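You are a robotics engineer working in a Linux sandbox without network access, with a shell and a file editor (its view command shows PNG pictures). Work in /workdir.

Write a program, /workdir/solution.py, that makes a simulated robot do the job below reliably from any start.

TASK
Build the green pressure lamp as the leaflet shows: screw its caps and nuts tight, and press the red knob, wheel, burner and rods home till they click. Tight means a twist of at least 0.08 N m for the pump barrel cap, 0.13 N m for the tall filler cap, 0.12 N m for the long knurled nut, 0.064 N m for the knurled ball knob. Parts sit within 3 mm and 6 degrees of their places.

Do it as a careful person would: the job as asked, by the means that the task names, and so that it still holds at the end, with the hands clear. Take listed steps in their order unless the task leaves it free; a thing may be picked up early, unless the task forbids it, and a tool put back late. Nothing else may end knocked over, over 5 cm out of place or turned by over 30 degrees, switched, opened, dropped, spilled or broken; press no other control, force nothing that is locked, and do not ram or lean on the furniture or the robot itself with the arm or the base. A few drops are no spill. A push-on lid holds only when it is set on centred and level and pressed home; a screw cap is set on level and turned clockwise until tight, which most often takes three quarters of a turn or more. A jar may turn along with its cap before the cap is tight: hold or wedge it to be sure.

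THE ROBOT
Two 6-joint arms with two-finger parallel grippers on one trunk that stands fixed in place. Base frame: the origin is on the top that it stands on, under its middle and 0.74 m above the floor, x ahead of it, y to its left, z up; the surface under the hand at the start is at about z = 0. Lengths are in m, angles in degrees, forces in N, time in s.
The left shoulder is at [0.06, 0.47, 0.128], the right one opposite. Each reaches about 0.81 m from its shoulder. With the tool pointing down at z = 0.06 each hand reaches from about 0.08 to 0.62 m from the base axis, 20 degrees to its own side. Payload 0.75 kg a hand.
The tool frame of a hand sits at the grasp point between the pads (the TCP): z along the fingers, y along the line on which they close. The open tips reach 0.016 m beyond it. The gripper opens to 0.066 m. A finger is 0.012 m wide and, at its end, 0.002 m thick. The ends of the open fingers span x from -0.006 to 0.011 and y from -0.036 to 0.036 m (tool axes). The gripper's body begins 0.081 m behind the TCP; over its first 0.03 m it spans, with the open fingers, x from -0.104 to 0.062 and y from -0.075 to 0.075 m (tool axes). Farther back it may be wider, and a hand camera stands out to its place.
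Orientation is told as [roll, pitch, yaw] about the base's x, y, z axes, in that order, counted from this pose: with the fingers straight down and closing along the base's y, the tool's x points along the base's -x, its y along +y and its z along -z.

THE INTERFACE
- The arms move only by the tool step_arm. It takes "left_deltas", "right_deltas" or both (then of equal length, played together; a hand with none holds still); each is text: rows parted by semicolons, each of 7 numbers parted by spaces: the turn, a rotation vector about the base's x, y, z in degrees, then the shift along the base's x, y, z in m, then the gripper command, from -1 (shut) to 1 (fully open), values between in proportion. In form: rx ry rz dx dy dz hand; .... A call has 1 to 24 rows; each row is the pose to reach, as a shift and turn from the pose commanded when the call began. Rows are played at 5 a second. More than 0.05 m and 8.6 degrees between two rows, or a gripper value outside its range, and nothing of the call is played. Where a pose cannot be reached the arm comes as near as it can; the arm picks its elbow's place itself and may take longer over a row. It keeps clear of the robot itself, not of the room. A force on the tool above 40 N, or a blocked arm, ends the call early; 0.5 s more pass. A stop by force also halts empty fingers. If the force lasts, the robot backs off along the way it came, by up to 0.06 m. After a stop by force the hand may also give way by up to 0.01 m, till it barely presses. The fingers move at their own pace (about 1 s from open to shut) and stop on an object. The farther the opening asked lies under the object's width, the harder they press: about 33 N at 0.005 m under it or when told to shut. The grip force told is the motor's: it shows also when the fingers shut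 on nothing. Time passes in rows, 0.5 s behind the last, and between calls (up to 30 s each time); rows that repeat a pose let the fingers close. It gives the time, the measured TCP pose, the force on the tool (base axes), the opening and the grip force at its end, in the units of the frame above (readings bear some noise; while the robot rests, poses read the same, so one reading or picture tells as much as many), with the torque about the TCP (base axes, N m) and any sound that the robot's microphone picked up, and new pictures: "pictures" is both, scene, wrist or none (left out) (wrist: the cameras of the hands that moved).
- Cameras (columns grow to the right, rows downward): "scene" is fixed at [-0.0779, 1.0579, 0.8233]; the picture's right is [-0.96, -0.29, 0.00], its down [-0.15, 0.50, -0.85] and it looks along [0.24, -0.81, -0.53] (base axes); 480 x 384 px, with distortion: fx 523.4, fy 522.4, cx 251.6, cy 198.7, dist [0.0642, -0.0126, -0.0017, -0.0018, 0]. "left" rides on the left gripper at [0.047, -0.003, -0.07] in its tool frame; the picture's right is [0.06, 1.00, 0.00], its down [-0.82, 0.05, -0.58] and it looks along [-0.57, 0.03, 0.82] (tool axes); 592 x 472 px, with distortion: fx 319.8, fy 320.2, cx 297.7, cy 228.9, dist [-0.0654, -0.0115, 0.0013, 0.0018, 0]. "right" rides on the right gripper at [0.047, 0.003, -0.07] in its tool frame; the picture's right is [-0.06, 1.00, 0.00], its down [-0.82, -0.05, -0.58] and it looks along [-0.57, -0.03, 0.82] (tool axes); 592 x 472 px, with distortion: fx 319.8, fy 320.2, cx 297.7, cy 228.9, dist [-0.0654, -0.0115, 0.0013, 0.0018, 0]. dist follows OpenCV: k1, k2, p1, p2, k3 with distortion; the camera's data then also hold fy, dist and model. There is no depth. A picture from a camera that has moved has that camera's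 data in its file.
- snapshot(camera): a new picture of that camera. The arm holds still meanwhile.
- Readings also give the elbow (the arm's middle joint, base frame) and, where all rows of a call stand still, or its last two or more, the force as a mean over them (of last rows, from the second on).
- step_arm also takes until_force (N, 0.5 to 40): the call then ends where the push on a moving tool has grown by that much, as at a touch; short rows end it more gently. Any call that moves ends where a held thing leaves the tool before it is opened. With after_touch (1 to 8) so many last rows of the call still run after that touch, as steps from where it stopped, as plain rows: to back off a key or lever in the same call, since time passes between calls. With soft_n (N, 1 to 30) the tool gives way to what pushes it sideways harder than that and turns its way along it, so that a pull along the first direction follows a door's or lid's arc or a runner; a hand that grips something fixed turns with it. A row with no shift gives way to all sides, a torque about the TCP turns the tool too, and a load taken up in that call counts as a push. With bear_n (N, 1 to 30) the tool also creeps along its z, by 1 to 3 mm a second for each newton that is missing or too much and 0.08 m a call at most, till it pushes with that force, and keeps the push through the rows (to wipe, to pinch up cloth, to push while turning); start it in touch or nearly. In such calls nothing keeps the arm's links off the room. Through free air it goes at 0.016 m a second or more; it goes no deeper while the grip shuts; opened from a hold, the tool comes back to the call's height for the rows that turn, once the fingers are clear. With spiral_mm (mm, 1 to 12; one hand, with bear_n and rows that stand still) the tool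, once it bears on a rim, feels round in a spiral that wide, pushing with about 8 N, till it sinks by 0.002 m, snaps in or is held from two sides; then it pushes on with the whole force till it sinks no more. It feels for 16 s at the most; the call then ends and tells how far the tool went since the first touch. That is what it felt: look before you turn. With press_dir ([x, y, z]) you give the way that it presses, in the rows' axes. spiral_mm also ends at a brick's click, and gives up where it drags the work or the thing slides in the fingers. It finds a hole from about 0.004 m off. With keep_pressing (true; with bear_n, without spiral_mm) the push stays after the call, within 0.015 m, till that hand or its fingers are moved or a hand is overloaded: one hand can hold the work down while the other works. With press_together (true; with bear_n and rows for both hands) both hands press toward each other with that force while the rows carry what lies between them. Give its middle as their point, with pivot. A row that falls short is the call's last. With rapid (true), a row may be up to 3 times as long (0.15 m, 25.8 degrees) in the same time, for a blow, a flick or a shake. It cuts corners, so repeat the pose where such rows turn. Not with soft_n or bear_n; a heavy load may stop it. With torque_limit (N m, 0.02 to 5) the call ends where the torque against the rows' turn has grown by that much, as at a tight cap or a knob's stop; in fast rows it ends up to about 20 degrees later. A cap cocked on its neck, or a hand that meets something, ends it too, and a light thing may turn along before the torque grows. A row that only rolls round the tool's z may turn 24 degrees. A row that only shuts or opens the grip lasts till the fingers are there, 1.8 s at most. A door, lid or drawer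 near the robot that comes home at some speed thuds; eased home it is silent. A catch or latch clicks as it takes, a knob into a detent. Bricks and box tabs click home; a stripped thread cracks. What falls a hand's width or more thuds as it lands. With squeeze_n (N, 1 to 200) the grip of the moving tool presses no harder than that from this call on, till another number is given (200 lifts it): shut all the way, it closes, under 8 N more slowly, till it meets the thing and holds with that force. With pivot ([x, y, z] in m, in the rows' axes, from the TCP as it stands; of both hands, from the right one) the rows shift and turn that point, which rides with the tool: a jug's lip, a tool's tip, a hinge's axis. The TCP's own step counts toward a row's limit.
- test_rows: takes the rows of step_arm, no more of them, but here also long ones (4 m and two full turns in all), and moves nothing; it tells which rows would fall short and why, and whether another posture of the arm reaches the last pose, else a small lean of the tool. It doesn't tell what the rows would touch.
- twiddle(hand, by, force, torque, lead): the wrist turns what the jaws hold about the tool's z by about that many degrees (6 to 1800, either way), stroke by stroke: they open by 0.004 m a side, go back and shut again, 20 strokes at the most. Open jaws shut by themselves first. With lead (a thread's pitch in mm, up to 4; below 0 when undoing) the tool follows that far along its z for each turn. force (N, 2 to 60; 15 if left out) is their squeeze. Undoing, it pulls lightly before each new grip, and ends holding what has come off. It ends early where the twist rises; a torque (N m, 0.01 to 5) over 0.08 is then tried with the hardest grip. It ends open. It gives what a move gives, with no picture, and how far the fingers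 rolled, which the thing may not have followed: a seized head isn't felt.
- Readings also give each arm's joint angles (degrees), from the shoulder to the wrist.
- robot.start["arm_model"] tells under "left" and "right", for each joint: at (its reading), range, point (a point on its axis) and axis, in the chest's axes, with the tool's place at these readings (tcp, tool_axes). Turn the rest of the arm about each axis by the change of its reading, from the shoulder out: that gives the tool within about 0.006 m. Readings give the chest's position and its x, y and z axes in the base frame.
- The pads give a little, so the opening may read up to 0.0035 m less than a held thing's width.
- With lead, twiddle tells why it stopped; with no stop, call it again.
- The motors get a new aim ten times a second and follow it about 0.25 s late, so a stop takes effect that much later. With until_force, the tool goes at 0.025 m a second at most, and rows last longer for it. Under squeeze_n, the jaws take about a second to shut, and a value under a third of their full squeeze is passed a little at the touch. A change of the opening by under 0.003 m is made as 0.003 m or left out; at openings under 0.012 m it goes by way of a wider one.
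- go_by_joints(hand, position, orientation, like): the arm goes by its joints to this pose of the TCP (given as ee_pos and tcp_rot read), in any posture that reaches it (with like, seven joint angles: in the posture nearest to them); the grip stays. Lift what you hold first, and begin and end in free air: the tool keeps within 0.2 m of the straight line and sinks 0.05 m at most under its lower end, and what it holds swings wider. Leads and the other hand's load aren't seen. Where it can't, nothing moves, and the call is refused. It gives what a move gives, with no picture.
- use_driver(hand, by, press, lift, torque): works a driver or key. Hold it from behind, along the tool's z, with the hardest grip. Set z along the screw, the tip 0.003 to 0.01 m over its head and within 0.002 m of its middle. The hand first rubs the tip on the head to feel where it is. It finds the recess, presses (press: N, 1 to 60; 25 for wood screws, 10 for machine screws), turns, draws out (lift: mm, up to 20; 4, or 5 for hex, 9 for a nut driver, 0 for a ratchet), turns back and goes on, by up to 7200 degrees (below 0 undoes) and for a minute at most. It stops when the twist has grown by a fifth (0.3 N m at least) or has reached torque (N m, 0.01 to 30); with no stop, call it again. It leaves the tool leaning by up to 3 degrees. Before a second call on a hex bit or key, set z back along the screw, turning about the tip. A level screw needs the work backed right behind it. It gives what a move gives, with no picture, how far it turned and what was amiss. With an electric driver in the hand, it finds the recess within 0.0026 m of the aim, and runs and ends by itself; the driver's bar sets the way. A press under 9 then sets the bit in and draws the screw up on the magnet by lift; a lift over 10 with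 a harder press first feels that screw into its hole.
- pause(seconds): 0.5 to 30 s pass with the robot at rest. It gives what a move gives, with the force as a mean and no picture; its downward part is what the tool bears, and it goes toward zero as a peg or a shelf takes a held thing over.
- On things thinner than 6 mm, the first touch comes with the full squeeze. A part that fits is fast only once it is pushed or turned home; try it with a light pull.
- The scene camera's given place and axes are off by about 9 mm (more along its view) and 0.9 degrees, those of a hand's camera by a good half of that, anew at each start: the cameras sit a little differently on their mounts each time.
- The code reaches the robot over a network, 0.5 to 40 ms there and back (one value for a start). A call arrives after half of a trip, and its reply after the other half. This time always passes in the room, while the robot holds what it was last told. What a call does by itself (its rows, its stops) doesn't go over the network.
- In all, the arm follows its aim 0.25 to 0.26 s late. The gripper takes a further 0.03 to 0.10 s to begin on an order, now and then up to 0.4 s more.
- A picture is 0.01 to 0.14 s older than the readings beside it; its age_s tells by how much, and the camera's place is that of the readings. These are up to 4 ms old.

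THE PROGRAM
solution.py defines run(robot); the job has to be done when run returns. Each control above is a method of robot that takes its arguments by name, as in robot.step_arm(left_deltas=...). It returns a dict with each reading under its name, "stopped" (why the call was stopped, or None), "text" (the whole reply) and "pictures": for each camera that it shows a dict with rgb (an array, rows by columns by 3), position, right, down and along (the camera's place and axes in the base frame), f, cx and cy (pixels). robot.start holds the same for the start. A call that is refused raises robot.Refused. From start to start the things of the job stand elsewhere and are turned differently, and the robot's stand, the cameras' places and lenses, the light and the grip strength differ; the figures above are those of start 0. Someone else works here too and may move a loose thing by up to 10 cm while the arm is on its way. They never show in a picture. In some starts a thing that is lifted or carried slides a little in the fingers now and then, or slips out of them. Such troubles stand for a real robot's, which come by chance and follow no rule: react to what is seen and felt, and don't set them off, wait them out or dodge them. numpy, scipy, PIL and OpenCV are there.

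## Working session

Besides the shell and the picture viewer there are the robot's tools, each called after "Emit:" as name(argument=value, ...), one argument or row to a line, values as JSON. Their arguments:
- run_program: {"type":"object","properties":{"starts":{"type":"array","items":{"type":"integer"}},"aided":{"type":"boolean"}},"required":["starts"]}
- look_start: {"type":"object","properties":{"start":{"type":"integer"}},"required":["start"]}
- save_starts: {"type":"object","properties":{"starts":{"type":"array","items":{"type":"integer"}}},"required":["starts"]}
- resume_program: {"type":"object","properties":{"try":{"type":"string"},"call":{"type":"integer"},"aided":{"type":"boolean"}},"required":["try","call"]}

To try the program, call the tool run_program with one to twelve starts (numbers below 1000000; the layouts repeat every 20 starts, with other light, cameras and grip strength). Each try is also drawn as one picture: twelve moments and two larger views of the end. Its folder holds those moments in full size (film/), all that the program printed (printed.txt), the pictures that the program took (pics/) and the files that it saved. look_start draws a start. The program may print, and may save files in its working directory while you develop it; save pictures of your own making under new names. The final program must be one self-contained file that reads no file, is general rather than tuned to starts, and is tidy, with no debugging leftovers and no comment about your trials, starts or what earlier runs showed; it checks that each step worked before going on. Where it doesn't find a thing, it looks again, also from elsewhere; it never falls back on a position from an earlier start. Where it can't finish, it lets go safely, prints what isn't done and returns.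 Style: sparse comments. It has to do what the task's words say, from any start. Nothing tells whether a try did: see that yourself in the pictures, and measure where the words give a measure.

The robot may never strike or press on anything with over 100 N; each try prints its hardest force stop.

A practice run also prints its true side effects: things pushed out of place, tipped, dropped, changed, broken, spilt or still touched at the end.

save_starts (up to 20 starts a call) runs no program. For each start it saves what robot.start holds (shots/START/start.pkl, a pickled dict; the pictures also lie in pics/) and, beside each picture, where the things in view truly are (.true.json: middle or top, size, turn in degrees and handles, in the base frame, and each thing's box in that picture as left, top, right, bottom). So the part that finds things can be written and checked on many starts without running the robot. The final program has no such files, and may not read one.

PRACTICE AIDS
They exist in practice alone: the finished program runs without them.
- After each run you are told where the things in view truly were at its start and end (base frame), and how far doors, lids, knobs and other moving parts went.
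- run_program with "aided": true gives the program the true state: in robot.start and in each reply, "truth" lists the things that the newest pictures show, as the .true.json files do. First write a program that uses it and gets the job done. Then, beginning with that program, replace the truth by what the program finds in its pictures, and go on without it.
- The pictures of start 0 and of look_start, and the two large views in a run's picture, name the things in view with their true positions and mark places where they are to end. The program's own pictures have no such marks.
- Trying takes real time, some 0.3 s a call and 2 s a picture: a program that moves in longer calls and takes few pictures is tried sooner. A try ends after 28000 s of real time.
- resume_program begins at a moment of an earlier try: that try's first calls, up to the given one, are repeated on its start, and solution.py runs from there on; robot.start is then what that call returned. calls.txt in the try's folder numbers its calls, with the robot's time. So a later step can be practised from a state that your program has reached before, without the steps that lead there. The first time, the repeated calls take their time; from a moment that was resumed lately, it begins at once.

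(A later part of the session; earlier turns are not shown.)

Emit:
run_program(
  starts=[29,30,31,33,32,34,35,36,37,38,39,47],
)

```text
start 29: the program ran to its end; ended at 637 s after 564 calls; force stops 0; side effects: none; picture: runs/013_start29/film.png
truly, at the start (base frame, m): leather-cupped plunger middle [0.3, -0.345, 0.045], turned -90.0 degrees; fuel strainer middle [0.236, -0.368, 0.023], turned 166.0 degrees; perforated collar middle [0.255, 0.125, 0.035], turned -90.0 degrees; burner plate middle [0.42, 0.145, 0.029], turned -90.0 degrees; brass heat baffle middle [0.255, 0.232, 0.027], turned -90.0 degrees; straight generator middle [0.3, -0.285, 0.057], turned -90.0 degrees; clean glass globe middle [0.4, -0.204, 0.062], turned 178.0 degrees; frame top ring middle [0.42, 0.3, 0.027], turned -90.0 degrees; green enamel hood middle [0.463, -0.368, 0.039], turned 67.0 degrees; pump barrel cap middle [0.225, -0.313, 0.019], turned -90.0 degrees; red pump knob middle [0.266, -0.31, 0.02], turned 107.0 degrees; tall filler cap middle [0.343, -0.3, 0.023], turned -153.0 degrees; black valve handwheel middle [0.225, -0.415, 0.019], turned -90.0 degrees; long knurled nut middle [0.132, -0.097, 0.011], turned 46.0 degrees; twin-mantle burner middle [0.283, -0.215, 0.032], turned -115.0 degrees; frame rod middle [0.215, 0.31, 0.059], turned -90.0 degrees
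truly, at the end (base frame, m): perforated collar middle [0.255, 0.125, 0.035], turned -90.0 degrees; burner plate middle [0.42, 0.145, 0.029], turned -90.0 degrees; brass heat baffle middle [0.255, 0.232, 0.027], turned -90.0 degrees; straight generator middle [0.3, -0.285, 0.057], turned -90.0 degrees; clean glass globe middle [0.4, -0.204, 0.062], turned 178.0 degrees; frame top ring middle [0.42, 0.3, 0.027], turned -90.0 degrees; green enamel hood middle [0.463, -0.368, 0.039], turned 66.0 degrees; pump barrel cap middle [0.306, -0.082, 0.087], turned -170.0 degrees; red pump knob middle [0.306, -0.082, 0.106], turned -5.0 degrees; tall filler cap middle [0.321, 0.033, 0.092], turned 178.0 degrees; black valve handwheel middle [0.256, -0.017, 0.095], turned -52.0 degrees; twin-mantle burner middle [0.283, -0.215, 0.032], turned -115.0 degrees; frame rod middle [0.215, 0.31, 0.059], turned -90.0 degrees; frame rod middle [0.248, 0.355, 0.059], turned -90.0 degrees; frame rod middle [0.281, 0.31, 0.059], turned -90.0 degrees; frame rod middle [0.314, 0.355, 0.059], turned -90.0 degrees
solution.py:1028: RuntimeWarning: invalid value encountered in multiply
  ground = np.r_[(grid + level[:, None] * Z)[top < 0.06], (grid + top[:, None] * Z)[(top > 0.06) & fallen]]

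start 30: the program ran to its end; ended at 1608 s after 1292 calls; force stops 2, the hardest at 45 N; side effects: none; picture: runs/013_start30/film.png
truly, at the start (base frame, m): leather-cupped plunger middle [0.3, -0.345, 0.045], turned -90.0 degrees; fuel strainer middle [0.268, -0.391, 0.023], turned 115.0 degrees; perforated collar middle [0.265, 0.135, 0.035], turned -179.0 degrees; burner plate middle [0.42, 0.145, 0.029], turned -90.0 degrees; brass heat baffle middle [0.255, 0.232, 0.027], turned -90.0 degrees; straight generator middle [0.3, -0.285, 0.057], turned -90.0 degrees; clean glass globe middle [0.456, -0.151, 0.062], turned -84.0 degrees; frame top ring middle [0.42, 0.3, 0.027], turned -90.0 degrees; green enamel hood middle [0.404, -0.409, 0.039], turned 96.0 degrees; pump barrel cap middle [0.225, -0.313, 0.019], turned -90.0 degrees; red pump knob middle [0.225, -0.364, 0.02], turned -90.0 degrees; tall filler cap middle [0.405, -0.286, 0.023], turned -43.0 degrees; black valve handwheel middle [0.225, -0.415, 0.019], turned -90.0 degrees; long knurled nut middle [0.147, -0.199, 0.011], turned -26.0 degrees; twin-mantle burner middle [0.264, -0.196, 0.032], turned -158.0 degrees; frame rod middle [0.215, 0.31, 0.059], turned -90.0 degrees
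truly, at the end (base frame, m): leather-cupped plunger middle [0.28, -0.131, 0.088], turned 129.0 degrees; fuel strainer middle [0.316, 0.027, 0.025], turned 45.0 degrees; perforated collar middle [0.265, 0.135, 0.035], turned -179.0 degrees; burner plate middle [0.42, 0.145, 0.029], turned -90.0 degrees; brass heat baffle middle [0.255, 0.232, 0.027], turned -90.0 degrees; straight generator middle [0.301, -0.286, 0.057], turned -89.0 degrees; clean glass globe middle [0.462, -0.154, 0.062], turned -81.0 degrees; frame top ring middle [0.42, 0.3, 0.027], turned -90.0 degrees; green enamel hood middle [0.404, -0.409, 0.039], turned 96.0 degrees; pump barrel cap middle [0.281, -0.13, 0.102], turned -133.0 degrees; red pump knob middle [0.315, -0.255, 0.022], turned 88.0 degrees; tall filler cap middle [0.411, -0.298, 0.023], turned 120.0 degrees; black valve handwheel middle [0.396, -0.329, 0.019], turned -117.0 degrees; long knurled nut middle [0.147, -0.199, 0.011], turned -26.0 degrees; twin-mantle burner middle [0.246, -0.223, 0.032], turned -131.0 degrees; frame rod middle [0.215, 0.31, 0.059], turned -90.0 degrees
solution.py:1028: RuntimeWarning: invalid value encountered in multiply
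  ground = np.r_[(grid + level[:, None] * Z)[top < 0.06], (grid + top[:, None] * Z)[(top > 0.06) & fallen]]
pump cap: the pump cap is not tight
pump cap: the pump cap is not tight
pump cap: the pump cap does not go on
knob: the knob is not where it was
knob: the knob is nowhere to be seen
knob: the knob is nowhere to be seen
strainer: the strainer is not where it was
strainer: no grasp serves for the strainer
strainer: no grasp serves for the strainer
wheel: the wheel does not go on
wheel: the wheel is not where it was
filler cap: the filler cap does not go on
filler cap: the right arm was stopped
filler cap: the filler cap is not where it was
filler cap: the fingers do not get round the filler cap

start 31: the program ran to its end; ended at 710 s after 666 calls; force stops 0; side effects: none; picture: runs/013_start31/film.png
truly, at the start (base frame, m): leather-cupped plunger middle [0.3, -0.345, 0.045], turned -90.0 degrees; fuel strainer middle [0.325, -0.42, 0.023], turned 14.0 degrees; perforated collar middle [0.255, 0.125, 0.035], turned -90.0 degrees; burner plate middle [0.42, 0.145, 0.029], turned -90.0 degrees; brass heat baffle middle [0.255, 0.232, 0.027], turned -90.0 degrees; straight generator middle [0.3, -0.285, 0.057], turned -90.0 degrees; clean glass globe middle [0.415, -0.222, 0.062], turned 180.0 degrees; frame top ring middle [0.42, 0.3, 0.027], turned -90.0 degrees; green enamel hood middle [0.455, -0.375, 0.039], turned -31.0 degrees; pump barrel cap middle [0.259, -0.308, 0.019], turned -18.0 degrees; red pump knob middle [0.337, -0.343, 0.02], turned -20.0 degrees; tall filler cap middle [0.225, -0.262, 0.023], turned -90.0 degrees; black valve handwheel middle [0.209, -0.428, 0.019], turned -123.0 degrees; long knurled nut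 middle [0.102, -0.231, 0.01], turned -24.0 degrees; twin-mantle burner middle [0.292, -0.2, 0.094], turned -90.0 degrees; frame rod middle [0.248, 0.355, 0.059], turned -90.0 degrees
truly, at the end (base frame, m): perforated collar middle [0.255, 0.125, 0.035], turned -90.0 degrees; burner plate middle [0.42, 0.145, 0.029], turned -90.0 degrees; straight generator middle [0.3, -0.285, 0.057], turned -90.0 degrees; clean glass globe middle [0.415, -0.222, 0.062], turned 180.0 degrees; frame top ring middle [0.42, 0.3, 0.027], turned -90.0 degrees; green enamel hood middle [0.455, -0.375, 0.039], turned -31.0 degrees; pump barrel cap middle [0.284, -0.084, 0.087], turned -74.0 degrees; red pump knob middle [0.284, -0.084, 0.106], turned -43.0 degrees; tall filler cap middle [0.333, 0.021, 0.092], turned -110.0 degrees; black valve handwheel middle [0.256, -0.007, 0.095], turned -177.0 degrees; long knurled nut middle [0.102, -0.231, 0.01], turned -24.0 degrees; twin-mantle burner middle [0.292, -0.2, 0.094], turned -90.0 degrees; frame rod middle [0.248, 0.355, 0.059], turned -90.0 degrees; frame rod middle [0.314, 0.355, 0.059], turned -90.0 degrees; knurled ball knob middle [0.157, -0.124, 0.012], turned 63.0 degrees; green t-shirt middle [0.41, 0.516, 0.035], its own corners (two of the hem, then the upper outer ends) [[0.415, 0.597, 0.002], [0.433, 0.521, 0.001], [0.312, 0.5, 0.001], [0.483, 0.577, 0.003]], the middle of its top edge [0.357, 0.424, 0.002], 17% lying open
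solution.py:1028: RuntimeWarning: invalid value encountered in multiply
  ground = np.r_[(grid + level[:, None] * Z)[top < 0.06], (grid + top[:, None] * Z)[(top > 0.06) & fallen]]

start 33: the program ran to its end; ended at 702 s after 646 calls; force stops 0; side effects: none; picture: runs/013_start33/film.png
truly, at the start (base frame, m): leather-cupped plunger middle [0.35, -0.345, 0.045], turned -90.0 degrees; fuel strainer middle [0.35, -0.405, 0.025], turned -90.0 degrees; perforated collar middle [0.268, 0.134, 0.035], turned 80.0 degrees; burner plate middle [0.47, 0.145, 0.029], turned -90.0 degrees; brass heat baffle middle [0.305, 0.232, 0.027], turned -90.0 degrees; straight generator middle [0.35, -0.285, 0.057], turned -90.0 degrees; clean glass globe middle [0.48, -0.2, 0.062], turned -90.0 degrees; frame top ring middle [0.47, 0.3, 0.027], turned -90.0 degrees; green enamel hood middle [0.484, -0.366, 0.039], turned -9.0 degrees; pump barrel cap middle [0.275, -0.313, 0.019], turned -90.0 degrees; red pump knob middle [0.382, -0.274, 0.02], turned 33.0 degrees; tall filler cap middle [0.275, -0.262, 0.023], turned -90.0 degrees; black valve handwheel middle [0.293, -0.419, 0.019], turned -109.0 degrees; long knurled nut middle [0.203, -0.16, 0.01], turned -175.0 degrees; twin-mantle burner middle [0.319, -0.188, 0.032], turned 124.0 degrees; frame rod middle [0.265, 0.31, 0.059], turned -90.0 degrees
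truly, at the end (base frame, m): perforated collar middle [0.268, 0.134, 0.035], turned 80.0 degrees; burner plate middle [0.47, 0.145, 0.029], turned -90.0 degrees; brass heat baffle middle [0.305, 0.232, 0.027], turned -90.0 degrees; straight generator middle [0.35, -0.285, 0.057], turned -90.0 degrees; clean glass globe middle [0.48, -0.2, 0.062], turned -90.0 degrees; frame top ring middle [0.47, 0.3, 0.027], turned -90.0 degrees; green enamel hood middle [0.484, -0.366, 0.039], turned -9.0 degrees; pump barrel cap middle [0.348, -0.085, 0.087], turned -151.0 degrees; red pump knob middle [0.348, -0.086, 0.106], turned -81.0 degrees; tall filler cap middle [0.365, 0.03, 0.092], turned 178.0 degrees; black valve handwheel middle [0.299, -0.019, 0.095], turned 153.0 degrees; long knurled nut middle [0.203, -0.16, 0.01], turned -175.0 degrees; twin-mantle burner middle [0.319, -0.188, 0.032], turned 124.0 degrees; frame rod middle [0.265, 0.31, 0.059], turned -90.0 degrees; frame rod middle [0.298, 0.355, 0.059], turned -90.0 degrees; frame rod middle [0.331, 0.31, 0.059], turned -90.0 degrees
solution.py:1028: RuntimeWarning: invalid value encountered in multiply
  ground = np.r_[(grid + level[:, None] * Z)[top < 0.06], (grid + top[:, None] * Z)[(top > 0.06) & fallen]]
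pump cap: the right arm was stopped

start 32: the program ran to its end; ended at 820 s after 747 calls; force stops 0; side effects: gl rod2 is still touched; picture: runs/013_start32/film.png
truly, at the start (base frame, m): leather-cupped plunger middle [0.3, -0.345, 0.045], turned -90.0 degrees; fuel strainer middle [0.284, -0.38, 0.023], turned -129.0 degrees; perforated collar middle [0.298, 0.119, 0.035], turned 86.0 degrees; burner plate middle [0.42, 0.145, 0.029], turned -90.0 degrees; brass heat baffle middle [0.255, 0.232, 0.027], turned -90.0 degrees; straight generator middle [0.3, -0.285, 0.057], turned -90.0 degrees; clean glass globe middle [0.433, -0.218, 0.062], turned -78.0 degrees; frame top ring middle [0.42, 0.3, 0.027], turned -90.0 degrees; green enamel hood middle [0.413, -0.389, 0.039], turned 127.0 degrees; pump barrel cap middle [0.225, -0.313, 0.019], turned -90.0 degrees; red pump knob middle [0.265, -0.295, 0.02], turned -99.0 degrees; tall filler cap middle [0.225, -0.262, 0.023], turned -90.0 degrees; black valve handwheel middle [0.211, -0.394, 0.019], turned -6.0 degrees; long knurled nut middle [0.181, -0.124, 0.022], turned 69.0 degrees; twin-mantle burner middle [0.288, -0.181, 0.032], turned 103.0 degrees; frame rod middle [0.215, 0.31, 0.059], turned -90.0 degrees
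truly, at the end (base frame, m): leather-cupped plunger middle [0.3, -0.345, 0.045], turned -90.0 degrees; fuel strainer middle [0.284, -0.38, 0.023], turned -129.0 degrees; perforated collar middle [0.306, -0.03, 0.099], turned 165.0 degrees; burner plate middle [0.306, -0.03, 0.128], turned -87.0 degrees; brass heat baffle middle [0.306, -0.03, 0.13], turned -88.0 degrees; straight generator middle [0.278, -0.031, 0.169], turned -116.0 degrees; clean glass globe middle [0.433, -0.218, 0.062], turned -78.0 degrees; frame top ring middle [0.42, 0.3, 0.027], turned -90.0 degrees; green enamel hood middle [0.413, -0.389, 0.039], turned 127.0 degrees; pump barrel cap middle [0.225, -0.313, 0.019], turned -90.0 degrees; red pump knob middle [0.265, -0.295, 0.02], turned -99.0 degrees; tall filler cap middle [0.225, -0.262, 0.023], turned -90.0 degrees; black valve handwheel middle [0.211, -0.394, 0.019], turned -6.0 degrees; long knurled nut middle [0.279, -0.031, 0.142], turned -124.0 degrees; twin-mantle burner middle [0.293, -0.032, 0.204], turned -81.0 degrees; frame rod middle [0.215, 0.31, 0.059], turned -90.0 degrees
solution.py:1028: RuntimeWarning: invalid value encountered in multiply
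  ground = np.r_[(grid + level[:, None] * Z)[top < 0.06], (grid + top[:, None] * Z)[(top > 0.06) & fallen]]
nut: the nut is not where it was
rod 2: the rod 2 does not go on

start 34: the program ran to its end; ended at 1845 s after 1726 calls; force stops 0; side effects: none; picture: runs/013_start34/film.png
truly, at the start (base frame, m): leather-cupped plunger middle [0.35, -0.395, 0.045], turned -90.0 degrees; fuel strainer middle [0.35, -0.455, 0.025], turned -90.0 degrees; perforated collar middle [0.293, 0.068, 0.035], turned -162.0 degrees; burner plate middle [0.47, 0.095, 0.029], turned -90.0 degrees; brass heat baffle middle [0.305, 0.182, 0.027], turned -90.0 degrees; straight generator middle [0.35, -0.335, 0.057], turned -90.0 degrees; clean glass globe middle [0.502, -0.273, 0.062], turned 149.0 degrees; frame top ring middle [0.47, 0.25, 0.027], turned -90.0 degrees; green enamel hood middle [0.451, -0.436, 0.039], turned 170.0 degrees; pump barrel cap middle [0.275, -0.363, 0.019], turned -90.0 degrees; red pump knob middle [0.356, -0.305, 0.02], turned 75.0 degrees; tall filler cap middle [0.275, -0.312, 0.023], turned -90.0 degrees; black valve handwheel middle [0.297, -0.462, 0.019], turned 28.0 degrees; long knurled nut middle [0.191, -0.27, 0.011], turned 119.0 degrees; twin-mantle burner middle [0.319, -0.23, 0.032], turned 106.0 degrees; frame rod middle [0.265, 0.26, 0.059], turned -90.0 degrees
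truly, at the end (base frame, m): leather-cupped plunger middle [0.35, -0.395, 0.045], turned -90.0 degrees; fuel strainer middle [0.35, -0.455, 0.025], turned -90.0 degrees; perforated collar middle [0.378, -0.045, 0.111], turned -154.0 degrees; burner plate middle [0.378, -0.046, 0.14], turned -68.0 degrees; brass heat baffle middle [0.378, -0.046, 0.142], turned -69.0 degrees; straight generator middle [0.353, -0.055, 0.181], turned -115.0 degrees; clean glass globe middle [0.378, -0.046, 0.187], turned -118.0 degrees; frame top ring middle [0.378, -0.046, 0.227], turned -158.0 degrees; green enamel hood middle [0.377, -0.046, 0.256], turned 157.0 degrees; pump barrel cap middle [0.275, -0.363, 0.019], turned -90.0 degrees; red pump knob middle [0.356, -0.305, 0.02], turned 75.0 degrees; tall filler cap middle [0.275, -0.312, 0.023], turned -90.0 degrees; black valve handwheel middle [0.297, -0.462, 0.019], turned 28.0 degrees; long knurled nut middle [0.353, -0.055, 0.154], turned -108.0 degrees; twin-mantle burner middle [0.366, -0.051, 0.216], turned -67.0 degrees; frame rod middle [0.323, -0.023, 0.184], turned -26.0 degrees
solution.py:1028: RuntimeWarning: invalid value encountered in multiply
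  ground = np.r_[(grid + level[:, None] * Z)[top < 0.06], (grid + top[:, None] * Z)[(top > 0.06) & fallen]]
nut: the nut is not tight
rod 4: the rod 4 is not between the fingers
ball: the ball is not tight

start 35: the program ran to its end; ended at 1619 s after 1451 calls; force stops 0; side effects: none; picture: runs/013_start35/film.png
truly, at the start (base frame, m): leather-cupped plunger middle [0.3, -0.345, 0.045], turned -90.0 degrees; fuel strainer middle [0.264, -0.409, 0.023], turned -114.0 degrees; perforated collar middle [0.255, 0.125, 0.035], turned -90.0 degrees; burner plate middle [0.42, 0.145, 0.029], turned -90.0 degrees; brass heat baffle middle [0.255, 0.232, 0.027], turned -90.0 degrees; straight generator middle [0.3, -0.285, 0.057], turned -90.0 degrees; clean glass globe middle [0.43, -0.2, 0.062], turned -90.0 degrees; frame top ring middle [0.42, 0.3, 0.027], turned -90.0 degrees; green enamel hood middle [0.42, -0.396, 0.039], turned 166.0 degrees; pump barrel cap middle [0.338, -0.269, 0.019], turned -97.0 degrees; red pump knob middle [0.225, -0.364, 0.02], turned -90.0 degrees; tall filler cap middle [0.225, -0.262, 0.023], turned -90.0 degrees; black valve handwheel middle [0.226, -0.326, 0.019], turned 91.0 degrees; long knurled nut middle [0.141, -0.238, 0.011], turned 171.0 degrees; twin-mantle burner middle [0.292, -0.2, 0.094], turned -90.0 degrees; frame rod middle [0.215, 0.31, 0.059], turned -90.0 degrees
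truly, at the end (base frame, m): leather-cupped plunger middle [0.3, -0.345, 0.045], turned -90.0 degrees; fuel strainer middle [0.264, -0.409, 0.023], turned -114.0 degrees; perforated collar middle [0.31, -0.033, 0.099], turned -20.0 degrees; burner plate middle [0.309, -0.034, 0.128], turned -95.0 degrees; brass heat baffle middle [0.309, -0.034, 0.13], turned -97.0 degrees; clean glass globe middle [0.308, -0.034, 0.175], turned -150.0 degrees; frame top ring middle [0.307, -0.033, 0.215], turned 85.0 degrees; green enamel hood middle [0.308, -0.034, 0.244], turned -68.0 degrees; pump barrel cap middle [0.338, -0.269, 0.019], turned -97.0 degrees; red pump knob middle [0.225, -0.364, 0.02], turned -90.0 degrees; tall filler cap middle [0.225, -0.262, 0.023], turned -90.0 degrees; black valve handwheel middle [0.226, -0.326, 0.019], turned 91.0 degrees; long knurled nut middle [0.282, -0.031, 0.142], turned -109.0 degrees; twin-mantle burner middle [0.296, -0.032, 0.204], turned -96.0 degrees; frame rod middle [0.27, 0.012, 0.172], turned -36.0 degrees; frame rod middle [0.354, 0.005, 0.172], turned -51.0 degrees
solution.py:1028: RuntimeWarning: invalid value encountered in multiply
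  ground = np.r_[(grid + level[:, None] * Z)[top < 0.06], (grid + top[:, None] * Z)[(top > 0.06) & fallen]]
globe: no grasp serves for the globe
hood: the hood is not between the fingers
ball: the ball is not tight

start 36: the program ran to its end; ended at 2713 s after 1939 calls; force stops 0; side effects: none; picture: runs/013_start36/film.png
truly, at the start (base frame, m): leather-cupped plunger middle [0.3, -0.345, 0.045], turned -90.0 degrees; fuel strainer middle [0.275, -0.412, 0.023], turned -124.0 degrees; perforated collar middle [0.255, 0.125, 0.035], turned -90.0 degrees; burner plate middle [0.42, 0.145, 0.029], turned -90.0 degrees; brass heat baffle middle [0.255, 0.232, 0.027], turned -90.0 degrees; straight generator middle [0.3, -0.285, 0.057], turned -90.0 degrees; clean glass globe middle [0.447, -0.213, 0.062], turned 158.0 degrees; frame top ring middle [0.42, 0.3, 0.027], turned -90.0 degrees; green enamel hood middle [0.42, -0.355, 0.039], turned -90.0 degrees; pump barrel cap middle [0.225, -0.313, 0.019], turned -90.0 degrees; red pump knob middle [0.225, -0.364, 0.02], turned -90.0 degrees; tall filler cap middle [0.225, -0.262, 0.023], turned -90.0 degrees; black valve handwheel middle [0.218, -0.43, 0.019], turned -2.0 degrees; long knurled nut middle [0.143, -0.173, 0.011], turned 19.0 degrees; twin-mantle burner middle [0.292, -0.2, 0.094], turned -90.0 degrees; frame rod middle [0.215, 0.31, 0.059], turned -90.0 degrees
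truly, at the end (base frame, m): leather-cupped plunger middle [0.3, -0.345, 0.045], turned -90.0 degrees; fuel strainer middle [0.274, -0.412, 0.023], turned -123.0 degrees; perforated collar middle [0.317, -0.02, 0.105], turned -7.0 degrees; burner plate middle [0.314, -0.021, 0.134], turned -82.0 degrees; brass heat baffle middle [0.313, -0.021, 0.136], turned -84.0 degrees; straight generator middle [0.283, -0.024, 0.173], turned -127.0 degrees; clean glass globe middle [0.309, -0.021, 0.181], turned 116.0 degrees; frame top ring middle [0.307, -0.022, 0.221], turned -172.0 degrees; green enamel hood middle [0.303, -0.021, 0.25], turned -101.0 degrees; pump barrel cap middle [0.225, -0.313, 0.019], turned -90.0 degrees; red pump knob middle [0.225, -0.364, 0.02], turned -90.0 degrees; tall filler cap middle [0.225, -0.262, 0.023], turned -90.0 degrees; black valve handwheel middle [0.218, -0.43, 0.019], turned -2.0 degrees; long knurled nut middle [0.286, -0.024, 0.146], turned -111.0 degrees; twin-mantle burner middle [0.294, -0.022, 0.209], turned -82.0 degrees; frame rod middle [0.263, 0.015, 0.174], turned -84.0 degrees
solution.py:1028: RuntimeWarning: invalid value encountered in multiply
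  ground = np.r_[(grid + level[:, None] * Z)[top < 0.06], (grid + top[:, None] * Z)[(top > 0.06) & fallen]]
ring: the ring is not where it was
ring: the ring is nowhere to be seen
ring: the ring is nowhere to be seen
hood: the hood does not go on
ball: the ball is not tight
ball: the ball does not go on
ball: the ball is not where it was

start 37: the program ran to its end; ended at 2193 s after 2089 calls; force stops 0; side effects: none; picture: runs/013_start37/film.png
truly, at the start (base frame, m): leather-cupped plunger middle [0.3, -0.345, 0.045], turned -90.0 degrees; fuel strainer middle [0.336, -0.322, 0.023], turned -35.0 degrees; perforated collar middle [0.288, 0.131, 0.035], turned 83.0 degrees; burner plate middle [0.42, 0.145, 0.029], turned -90.0 degrees; brass heat baffle middle [0.255, 0.232, 0.027], turned -90.0 degrees; straight generator middle [0.3, -0.285, 0.057], turned -90.0 degrees; clean glass globe middle [0.43, -0.2, 0.062], turned -90.0 degrees; frame top ring middle [0.42, 0.3, 0.027], turned -90.0 degrees; green enamel hood middle [0.461, -0.371, 0.039], turned 43.0 degrees; pump barrel cap middle [0.225, -0.313, 0.019], turned -90.0 degrees; red pump knob middle [0.225, -0.364, 0.02], turned -90.0 degrees; tall filler cap middle [0.225, -0.262, 0.023], turned -90.0 degrees; black valve handwheel middle [0.244, -0.415, 0.019], turned 99.0 degrees; long knurled nut middle [0.158, -0.291, 0.011], turned 135.0 degrees; twin-mantle burner middle [0.292, -0.2, 0.094], turned -90.0 degrees; frame rod middle [0.215, 0.31, 0.059], turned -90.0 degrees
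truly, at the end (base frame, m): leather-cupped plunger middle [0.3, -0.345, 0.045], turned -90.0 degrees; fuel strainer middle [0.336, -0.322, 0.023], turned -35.0 degrees; perforated collar middle [0.313, -0.037, 0.099], turned 154.0 degrees; burner plate middle [0.313, -0.036, 0.128], turned -96.0 degrees; brass heat baffle middle [0.313, -0.035, 0.13], turned -96.0 degrees; straight generator middle [0.38, 0.077, 0.016], turned -76.0 degrees; clean glass globe middle [0.314, -0.036, 0.175], turned -142.0 degrees; frame top ring middle [0.313, -0.036, 0.216], turned 173.0 degrees; green enamel hood middle [0.314, -0.036, 0.244], turned 18.0 degrees; pump barrel cap middle [0.225, -0.313, 0.019], turned -90.0 degrees; red pump knob middle [0.225, -0.364, 0.02], turned -90.0 degrees; tall filler cap middle [0.225, -0.262, 0.023], turned -90.0 degrees; black valve handwheel middle [0.244, -0.415, 0.019], turned 99.0 degrees; long knurled nut middle [0.246, 0.138, 0.027], turned 84.0 degrees; twin-mantle burner middle [0.3, -0.034, 0.204], turned -99.0 degrees; frame rod middle [0.276, 0.011, 0.172], turned -21.0 degrees
solution.py:1028: RuntimeWarning: invalid value encountered in multiply
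  ground = np.r_[(grid + level[:, None] * Z)[top < 0.06], (grid + top[:, None] * Z)[(top > 0.06) & fallen]]
baffle: the left arm was stopped on its way
baffle: the left arm was stopped
nut: the nut does not go on
nut: the nut is not where it was
rod 1: the rod 1 does not click
rod 1: the rod 1 does not click
rod 1: the rod 1 is not where it was
rod 1: the rod 1 is not where it was
rod 2: the rod 2 does not click
rod 3: the rod 3 does not click
rod 3: the rod 3 does not click
rod 4: the rod 4 does not click
rod 4: the rod 4 does not click
rod 4: the rod 4 is not between the fingers
ball: the ball is not where it was
ball: the ball is not tight

start 38: the program ran to its end; ended at 942 s after 893 calls; force stops 0; side effects: none; picture: runs/013_start38/film.png
truly, at the start (base frame, m): leather-cupped plunger middle [0.3, -0.345, 0.045], turned -90.0 degrees; fuel strainer middle [0.345, -0.277, 0.023], turned 177.0 degrees; perforated collar middle [0.248, 0.115, 0.035], turned 0.0 degrees; burner plate middle [0.42, 0.145, 0.029], turned -90.0 degrees; brass heat baffle middle [0.255, 0.232, 0.027], turned -90.0 degrees; straight generator middle [0.3, -0.285, 0.057], turned -90.0 degrees; clean glass globe middle [0.43, -0.2, 0.062], turned -90.0 degrees; frame top ring middle [0.42, 0.3, 0.027], turned -90.0 degrees; green enamel hood middle [0.432, -0.389, 0.039], turned -86.0 degrees; pump barrel cap middle [0.225, -0.343, 0.019], turned -33.0 degrees; red pump knob middle [0.272, -0.42, 0.02], turned 98.0 degrees; tall filler cap middle [0.222, -0.279, 0.023], turned -15.0 degrees; black valve handwheel middle [0.225, -0.415, 0.019], turned -90.0 degrees; long knurled nut middle [0.134, -0.305, 0.011], turned -94.0 degrees; twin-mantle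 burner middle [0.28, -0.174, 0.032], turned 130.0 degrees; frame rod middle [0.215, 0.31, 0.059], turned -90.0 degrees
truly, at the end (base frame, m): leather-cupped plunger middle [0.3, -0.345, 0.045], turned -90.0 degrees; fuel strainer middle [0.345, -0.277, 0.023], turned 177.0 degrees; perforated collar middle [0.307, -0.031, 0.099], turned 72.0 degrees; burner plate middle [0.306, -0.031, 0.128], turned -90.0 degrees; brass heat baffle middle [0.306, -0.031, 0.13], turned -92.0 degrees; straight generator middle [0.279, -0.03, 0.169], turned -152.0 degrees; clean glass globe middle [0.43, -0.2, 0.062], turned -90.0 degrees; frame top ring middle [0.42, 0.3, 0.027], turned -90.0 degrees; green enamel hood middle [0.432, -0.389, 0.039], turned -86.0 degrees; pump barrel cap middle [0.225, -0.343, 0.019], turned -33.0 degrees; red pump knob middle [0.272, -0.42, 0.02], turned 98.0 degrees; tall filler cap middle [0.222, -0.279, 0.023], turned -15.0 degrees; black valve handwheel middle [0.225, -0.415, 0.019], turned -90.0 degrees; long knurled nut middle [0.279, -0.03, 0.142], turned -131.0 degrees; twin-mantle burner middle [0.293, -0.03, 0.204], turned -93.0 degrees; frame rod middle [0.215, 0.31, 0.059], turned -90.0 degrees
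solution.py:1028: RuntimeWarning: invalid value encountered in multiply
  ground = np.r_[(grid + level[:, None] * Z)[top < 0.06], (grid + top[:, None] * Z)[(top > 0.06) & fallen]]
rod 2: the rod 2 is not between the fingers
rod 2: the rod 2 is not between the fingers
rod 2: the rod 2 does not go on

start 39: the program ran to its end; ended at 3025 s after 2228 calls; force stops 1, the hardest at 40 N; side effects: none; picture: runs/013_start39/film.png
truly, at the start (base frame, m): leather-cupped plunger middle [0.3, -0.345, 0.045], turned -90.0 degrees; fuel strainer middle [0.326, -0.394, 0.023], turned -117.0 degrees; perforated collar middle [0.197, 0.115, 0.035], turned -85.0 degrees; burner plate middle [0.42, 0.145, 0.029], turned -90.0 degrees; brass heat baffle middle [0.255, 0.232, 0.027], turned -90.0 degrees; straight generator middle [0.3, -0.285, 0.057], turned -90.0 degrees; clean glass globe middle [0.439, -0.195, 0.062], turned -55.0 degrees; frame top ring middle [0.42, 0.3, 0.027], turned -90.0 degrees; green enamel hood middle [0.456, -0.366, 0.039], turned -69.0 degrees; pump barrel cap middle [0.337, -0.321, 0.019], turned 1.0 degrees; red pump knob middle [0.263, -0.325, 0.02], turned 64.0 degrees; tall filler cap middle [0.225, -0.262, 0.023], turned -90.0 degrees; black valve handwheel middle [0.225, -0.415, 0.019], turned -90.0 degrees; long knurled nut middle [0.143, -0.323, 0.01], turned -160.0 degrees; twin-mantle burner middle [0.313, -0.225, 0.033], turned -91.0 degrees; frame rod middle [0.215, 0.31, 0.059], turned -90.0 degrees
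truly, at the end (base frame, m): leather-cupped plunger middle [0.3, -0.345, 0.045], turned -90.0 degrees; fuel strainer middle [0.326, -0.394, 0.023], turned -116.0 degrees; perforated collar middle [0.312, -0.036, 0.099], turned 1.0 degrees; burner plate middle [0.313, -0.034, 0.128], turned -93.0 degrees; brass heat baffle middle [0.312, -0.035, 0.13], turned -93.0 degrees; straight generator middle [0.285, -0.034, 0.169], turned -106.0 degrees; clean glass globe middle [0.314, -0.034, 0.175], turned -83.0 degrees; frame top ring middle [0.314, -0.035, 0.216], turned 87.0 degrees; green enamel hood middle [0.313, -0.034, 0.244], turned -85.0 degrees; pump barrel cap middle [0.337, -0.321, 0.019], turned 1.0 degrees; red pump knob middle [0.263, -0.325, 0.02], turned 64.0 degrees; tall filler cap middle [0.225, -0.262, 0.023], turned -90.0 degrees; black valve handwheel middle [0.225, -0.415, 0.019], turned -90.0 degrees; long knurled nut middle [0.219, -0.309, 0.022], turned 89.0 degrees; twin-mantle burner middle [0.299, -0.035, 0.204], turned -91.0 degrees; frame rod middle [0.273, 0.01, 0.173], turned 127.0 degrees
solution.py:1028: RuntimeWarning: invalid value encountered in multiply
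  ground = np.r_[(grid + level[:, None] * Z)[top < 0.06], (grid + top[:, None] * Z)[(top > 0.06) & fallen]]
nut: the right arm was stopped on its way
nut: the right arm was stopped on its way
nut: the right arm was stopped on its way
nut: the nut does not go on
rod 1: the rod 1 does not click
rod 1: the rod 1 does not click
rod 1: the rod 1 is not where it was
rod 1: no grasp serves for the rod 1
rod 2: the rod 2 does not click
rod 2: the rod 2 does not click
rod 2: the rod 2 does not click
rod 3: the rod 3 does not click
rod 3: the rod 3 does not click
rod 3: the rod 3 does not click
rod 3: the rod 3 does not click
rod 4: the rod 4 does not click
rod 4: the rod 4 does not click
rod 4: the rod 4 does not click
rod 4: the rod 4 does not click
ring: the ring is not where it was
ring: the ring is nowhere to be seen
ring: the ring is nowhere to be seen
ball: the ball is not tight

start 47: the program ran to its end; ended at 2219 s after 1613 calls; force stops 0; side effects: gl rod2 is still touched; picture: runs/013_start47/film.png
truly, at the start (base frame, m): leather-cupped plunger middle [0.3, -0.395, 0.045], turned -90.0 degrees; fuel strainer middle [0.268, -0.303, 0.023], turned 150.0 degrees; perforated collar middle [0.184, 0.071, 0.035], turned 162.0 degrees; burner plate middle [0.42, 0.095, 0.029], turned -90.0 degrees; brass heat baffle middle [0.255, 0.182, 0.027], turned -90.0 degrees; straight generator middle [0.3, -0.335, 0.057], turned -90.0 degrees; clean glass globe middle [0.456, -0.154, 0.062], turned 176.0 degrees; frame top ring middle [0.42, 0.25, 0.027], turned -90.0 degrees; green enamel hood middle [0.42, -0.405, 0.039], turned -90.0 degrees; pump barrel cap middle [0.257, -0.368, 0.019], turned -110.0 degrees; red pump knob middle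 [0.225, -0.414, 0.02], turned -90.0 degrees; tall filler cap middle [0.225, -0.312, 0.023], turned -90.0 degrees; black valve handwheel middle [0.225, -0.465, 0.019], turned -90.0 degrees; long knurled nut middle [0.123, -0.217, 0.011], turned 88.0 degrees; twin-mantle burner middle [0.3, -0.226, 0.033], turned 109.0 degrees; frame rod middle [0.215, 0.26, 0.059], turned -90.0 degrees
truly, at the end (base frame, m): leather-cupped plunger middle [0.3, -0.395, 0.045], turned -90.0 degrees; fuel strainer middle [0.268, -0.303, 0.023], turned 150.0 degrees; perforated collar middle [0.247, 0.081, 0.035], turned 159.0 degrees; burner plate middle [0.306, -0.083, 0.103], turned -135.0 degrees; brass heat baffle middle [0.306, -0.082, 0.105], turned -135.0 degrees; straight generator middle [0.289, -0.068, 0.177], turned 38.0 degrees; clean glass globe middle [0.456, -0.154, 0.062], turned 176.0 degrees; frame top ring middle [0.42, 0.25, 0.027], turned -90.0 degrees; green enamel hood middle [0.42, -0.405, 0.039], turned -90.0 degrees; pump barrel cap middle [0.257, -0.368, 0.019], turned -110.0 degrees; red pump knob middle [0.225, -0.414, 0.02], turned -90.0 degrees; tall filler cap middle [0.225, -0.312, 0.023], turned -90.0 degrees; black valve handwheel middle [0.225, -0.465, 0.019], turned -90.0 degrees; long knurled nut middle [0.288, -0.066, 0.147], turned 23.0 degrees; twin-mantle burner middle [0.301, -0.262, 0.094], turned -18.0 degrees; frame rod middle [0.215, 0.26, 0.059], turned -90.0 degrees
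solution.py:1028: RuntimeWarning: invalid value encountered in multiply
  ground = np.r_[(grid + level[:, None] * Z)[top < 0.06], (grid + top[:, None] * Z)[(top > 0.06) & fallen]]
collar: the collar is not where it was
collar: no grasp serves for the collar
collar: no grasp serves for the collar
collar: no grasp serves for the collar
plate: the plate is not where it was
plate: no grasp serves for the plate
plate: no grasp serves for the plate
baffle: the baffle is not where it was
baffle: the baffle is nowhere to be seen
baffle: the baffle is nowhere to be seen
nut: the nut is not tight
nut: the nut is not tight
nut: the nut is not where it was
burner: the burner does not go on
burner: the burner does not go on
burner: the burner does not go on
burner: the burner does not go on
rod 1: the left arm finds no clear way
rod 1: the rod 1 is not where it was
rod 1: no grasp serves for the rod 1
rod 1: no grasp serves for the rod 1
rod 2: the right arm finds no clear way
```

```bash
cd /workdir/runs; for s in 29 30 31 33 32 34 35 36 37 38 39 47; do echo "== $s: $(grep -h RESULT 013_start$s/out.txt | sed -E 's/^[0-9/]+ RESULT //; s/ \(.*//; s/True/+/; s/False/FAIL/' | tr '\n' ';')"; grep -h -A12 Traceback 013_start$s/out.txt | tail -6 | cut -c1-160; grep -h "END wall" 013_start$s/out.txt; done
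```

```text
== 29: plunger + 58s;pump cap + 190s;knob + 58s;strainer + 43s;wheel + 64s;filler cap + 179s;
564/637 END wall 1231 cpu 59
== 30: plunger + 59s;pump cap FAIL 425s;knob FAIL 444s lost [];strainer FAIL 158s;wheel FAIL 219s;filler cap FAIL 258s;
1292/1608 END wall 3028 cpu 226
== 31: plunger + 62s;pump cap + 194s;knob + 60s;strainer + 40s;wheel + 102s;filler cap + 207s;
666/710 END wall 1378 cpu 67
== 33: plunger + 56s;pump cap + 226s;knob + 86s;strainer + 37s;wheel + 72s;filler cap + 182s;
646/702 END wall 1373 cpu 62
== 32: collar + 80s;plate + 38s;baffle + 48s;generator + 42s;nut + 321s;burner + 90s;rod 1 + 80s;
  File "solution.py", line 2168, in do
    ok = build_in(world, STEP[n])
  File "solution.py", line 2059, in build_in
    free_hand(arm, step)
    ~~~~~~~~~^^^^^^^^^^^
  File "solution.py", line 2013, in free_hand
747/820 END wall 1591 cpu 80
== 34: collar + 68s;plate + 42s;baffle + 47s;generator + 38s;nut + 312s;burner + 82s;rod 1 + 109s;rod 2 + 105s;rod 3 + 67s;rod 4 + 90s;globe + 86s;ring + 78s;hood + 65s;ball FAIL 612s;
1726/1845 END wall 3776 cpu 143
== 35: collar + 80s;plate + 42s;baffle + 49s;generator + 39s;nut + 263s;burner + 62s;rod 1 + 69s;rod 2 + 88s;rod 3 + 62s;rod 4 + 63s;globe + 129s;ring + 66s;hood + 100s;ball + 464s;
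1451/1619 END wall 3228 cpu 124
== 36: collar + 74s;plate + 43s;baffle + 47s;generator + 45s;nut + 277s;burner + 58s;rod 1 + 76s;rod 2 + 91s;rod 3 + 63s;rod 4 + 63s;globe + 87s;ring FAIL 916s lost [];hood + 214s;ball FAIL 617s lost [];
1939/2713 END wall 5577 cpu 680
== 37: collar + 81s;plate + 42s;baffle + 131s;generator + 36s;nut FAIL 286s lost [];burner + 66s;rod 1 FAIL 208s lost [];rod 2 + 120s;rod 3 + 169s;rod 4 FAIL 186s;globe + 95s;ring + 64s;hood + 65s;ball + 598s;
2089/2193 END wall 4553 cpu 186
== 38: collar + 76s;plate + 46s;baffle + 44s;generator + 40s;nut + 268s;burner + 142s;rod 1 + 76s;rod 2 FAIL 214s lost [];
  File "solution.py", line 2170, in do
    if not any(a.held for a in world.arms): checkpoint(world, n)
                                            ~~~~~~~~~~^^^^^^^^^^
  File "solution.py", line 2141, in checkpoint
    things={n: (t.local, None if t.parent is None else t.parent.name, t.slot, t.firm) for n, t in world.kit.items()}, known=list(world.things))
                                                       ^^^^^^^^^^^^^
893/942 END wall 1870 cpu 89
== 39: collar + 77s;plate + 42s;baffle + 43s;generator + 38s;nut FAIL 222s;burner + 81s;rod 1 FAIL 201s;rod 2 FAIL 241s;rod 3 FAIL 217s;rod 4 FAIL 209s;globe + 92s;ring FAIL 916s lost [];hood + 105s;ball + 499s;
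2228/3025 END wall 5726 cpu 720
== 47: collar FAIL 86s;plate FAIL 477s;baffle FAIL 420s lost [];generator + 38s;nut FAIL 603s lost [];burner FAIL 418s;rod 1 FAIL 109s;
  File "solution.py", line 2168, in do
    ok = build_in(world, STEP[n])
  File "solution.py", line 2059, in build_in
    free_hand(arm, step)
    ~~~~~~~~~^^^^^^^^^^^
  File "solution.py", line 2013, in free_hand
1613/2219 END wall 4225 cpu 516
```

```bash
cd /workdir/runs; seg(){ awk -v a="STEP $2\$" '$0~a{f=1;next} /STEP /{f=0} f' 013_start$1/out.txt; }; seg 30 plunger | grep -v -E "fit|creep" | cut -c1-170; echo; seg 29 plunger | grep -E "down|gate|RESULT" | cut -c1-170
```

```text
28/36   plan plunger right to tank (0.0 -58.0 28.2|0.0 0.0 0.0) cost 1.6 = 0.3 + 1.3 lean 0 turn 75>315 [ 56.  21.  84.   2.  74. 106.] total 1.6
28/36   watch 55 best 3.18 own 0.10 far 0.26
38/66    at grasp (0.2 0.0 1.4|-0.3 -0.5 -0.0)
39/67    gripped opening 4.7 [ 1.4 -0.3  6.5]
42/69    observe plunger True (-10.2 -314.7 47.6|1.3 -0.3 -0.3) local (2.6 -0.4 64.1|-109.1 142.3 0.1)
45/75    observe plunger True (0.4 -57.7 105.8|-0.1 -0.1 -120.0) local (2.8 -0.3 63.8|-109.2 142.4 0.1)
50/77    observe plunger True (0.6 -58.7 97.6|-0.1 0.3 -120.1) local (2.8 -0.3 63.5|-109.2 142.3 0.0)
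55/80    observe plunger True (-0.4 -57.9 89.9|-0.2 -0.8 -120.4) local (2.8 -0.3 63.2|-109.1 142.2 -0.2)
59/83    gate 0 (1.6 -58.9 89.5|0.1 -1.4 -120.2) off [ 1.6  -0.87  1.38]
65/92    down (-0.1 -57.8 41.3|-0.1 0.3 -120.1) short 0.9 [ 2.5  2.9 13.8]
70/95    observe plunger True (-0.5 -57.9 40.9|-0.3 -0.3 -120.1) local (-0.3 -57.8 28.7|-0.2 -0.4 -120.0)
70/95 RESULT plunger True 59s (-0.3 -57.8 28.7|-0.2 -0.4 -120.0) []
70/95 CHECKPOINT plunger

59/82    gate 0 (0.3 -57.6 90.4|-0.7 -0.5 -89.3) off [0.08 0.2  2.22]
65/90    down (0.6 -57.1 40.1|-0.1 -0.9 -89.6) short -0.3 [ 3.1  1.6 13.8]
70/93 RESULT plunger True 58s (0.4 -57.4 28.9|-0.1 -0.7 -89.7) []
```

```bash
cd /workdir/runs; seg(){ awk -v a="STEP $2\$" '$0~a{f=1;next} /STEP /{f=0} f' 013_start$1/out.txt; }; seg 35 nut | grep -v -E "fit|creep|observe|gripped" | cut -c1-150 | awk '/turn/{t=$0;next} {if(t)print t; t=""; print}' 
```

```text
241/254   inspect nut [0.66 0.59] [0.94 0.33] (-183.5 -205.6 10.7|7.1 88.1 -7.4)
241/254   plan nut right to tank (-27.0 0.0 120.0|0.0 0.0 0.0) cost 3.1 = 0.9 + 2.2 lean -60 turn 0>300 [42. 19. 99. 68. 66. 71.] total 3.1
241/254   watch 53 best 2.19 own 0.16 far 0.19
254/268    at grasp (1.2 -0.7 1.1|0.5 -0.2 0.0)
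274/288    gate 0 (-26.9 -0.4 211.0|-0.3 0.0 -59.6) off [-0.24  0.2   0.44]
277/290    down (-28.1 -1.3 208.0|-0.5 -0.0 -59.0) short 0.5 [-3.5 -3.4 -0.5]
292/299    gate 1 (-27.0 -0.3 186.6|0.1 1.1 -57.9) off [0.07 0.24 2.11]
295/302    down (-27.2 -0.6 181.3|0.4 0.9 -57.1) short -0.2 [1.4 1.5 2.8]
311/313    gate 2 (-27.0 -0.7 141.9|0.2 0.7 -57.2) off [-0.32 -0.18  0.78]
316/317    down (-27.1 1.4 131.5|0.4 0.9 -56.8) short -0.6 [1.3 0.5 9.2]
321/321   hold right cost 2.4 lean 0 turn 165 angle 180 [ 62.88  27.6   64.2    1.24  87.01 -43.59]
321/321   watch 51 best 2.64 own 0.09 far 0.25
336/341    at grasp (0.8 -0.2 4.0|-0.4 -0.5 0.2)
339/349      turn True 180.0 179.5 [-27.18   1.89 145.18] [ 1.8  4.8 -0.6] twist 0.03 Mtool 0.03 op 19.9
343/351    stroke False (-26.9 0.7 119.3|1.3 0.4 -56.8) tank (-0.3 0.8 12.0|0.0 0.2 -0.9)
350/366      turn True 180.0 179.6 [-26.64   1.48 146.91] [1.4 1.3 2.3] twist 0.03 Mtool 0.03 op 20.0
354/368    stroke False (-26.9 0.8 118.9|1.1 0.2 -56.8) tank (-0.0 1.6 12.0|0.0 0.2 -1.2)
361/382      turn True 180.0 179.6 [-28.2    1.49 148.07] [-0.4  1.3  0.4] twist 0.07 Mtool 0.07 op 19.8
365/385    stroke False (-27.0 0.9 118.5|1.1 0.1 -56.8) tank (-1.2 0.7 12.0|0.0 0.2 -0.2)
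372/400      turn True 180.0 179.6 [-26.93   1.64 148.06] [-0.6 -0.4 -0.7] twist 0.05 Mtool 0.05 op 19.9
376/402    stroke False (-27.0 1.0 117.9|1.0 0.1 -56.8) tank (-0.6 1.9 12.0|0.0 0.2 -1.2)
383/416      turn True 180.0 179.6 [-28.12   1.72 149.15] [ 0.5 -0.5  0.2] twist 0.05 Mtool 0.05 op 19.9
387/418    stroke False (-26.9 1.0 117.0|1.3 0.1 -56.8) tank (-1.5 2.1 12.0|0.0 0.2 -1.2)
394/432      turn True 180.0 179.5 [-27.94   2.1  143.39] [1.5 1.5 4.7] twist 0.08 Mtool 0.08 op 20.0
398/434    stroke False (-26.9 1.0 116.4|1.2 0.2 -56.8) tank (-1.6 2.3 12.0|0.0 0.2 -1.3)
407/455      turn True 180.0 179.8 [-29.54   1.61 143.5 ] [-2.1 -4.3 -2.9] twist 0.04 Mtool 0.04 op 20.0
411/458    stroke False (-26.9 0.9 115.9|1.1 0.4 -56.8) tank (-3.0 1.3 12.0|0.0 0.1 -1.2)
420/479      turn True 180.0 179.5 [-28.23   1.9  144.97] [-2.3 -4.4  0.1] twist 0.06 Mtool 0.06 op 19.9
424/482    stroke False (-26.8 1.0 115.4|1.3 0.2 -56.8) tank (-1.9 2.0 12.0|0.0 0.1 -1.1)
425/487      turn True 0.0 -0.1 [-28.04   0.67 145.43] [-2.5 -6.9 -3.4] twist -0.01 Mtool -0.01 op 26.9
430/496    >> step_arm stopped in row 12 (right hand): the torque grew by the amount asked; the commanded pose is now the measured one stopped in row 
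442/505      turn True 49.4 47.8 [-27.62   3.6  146.07] [2.2 1.3 1. ] twist 0.20 Mtool 0.20 op 19.8
446/506    stroke True (-26.6 0.7 114.7|1.6 0.5 -56.8) tank (-1.6 1.1 12.0|0.0 0.1 -2.0)
449/508 RESULT nut True 263s (-26.1 0.5 114.4|1.6 -0.1 -56.8) []
449/508 CHECKPOINT nut
```

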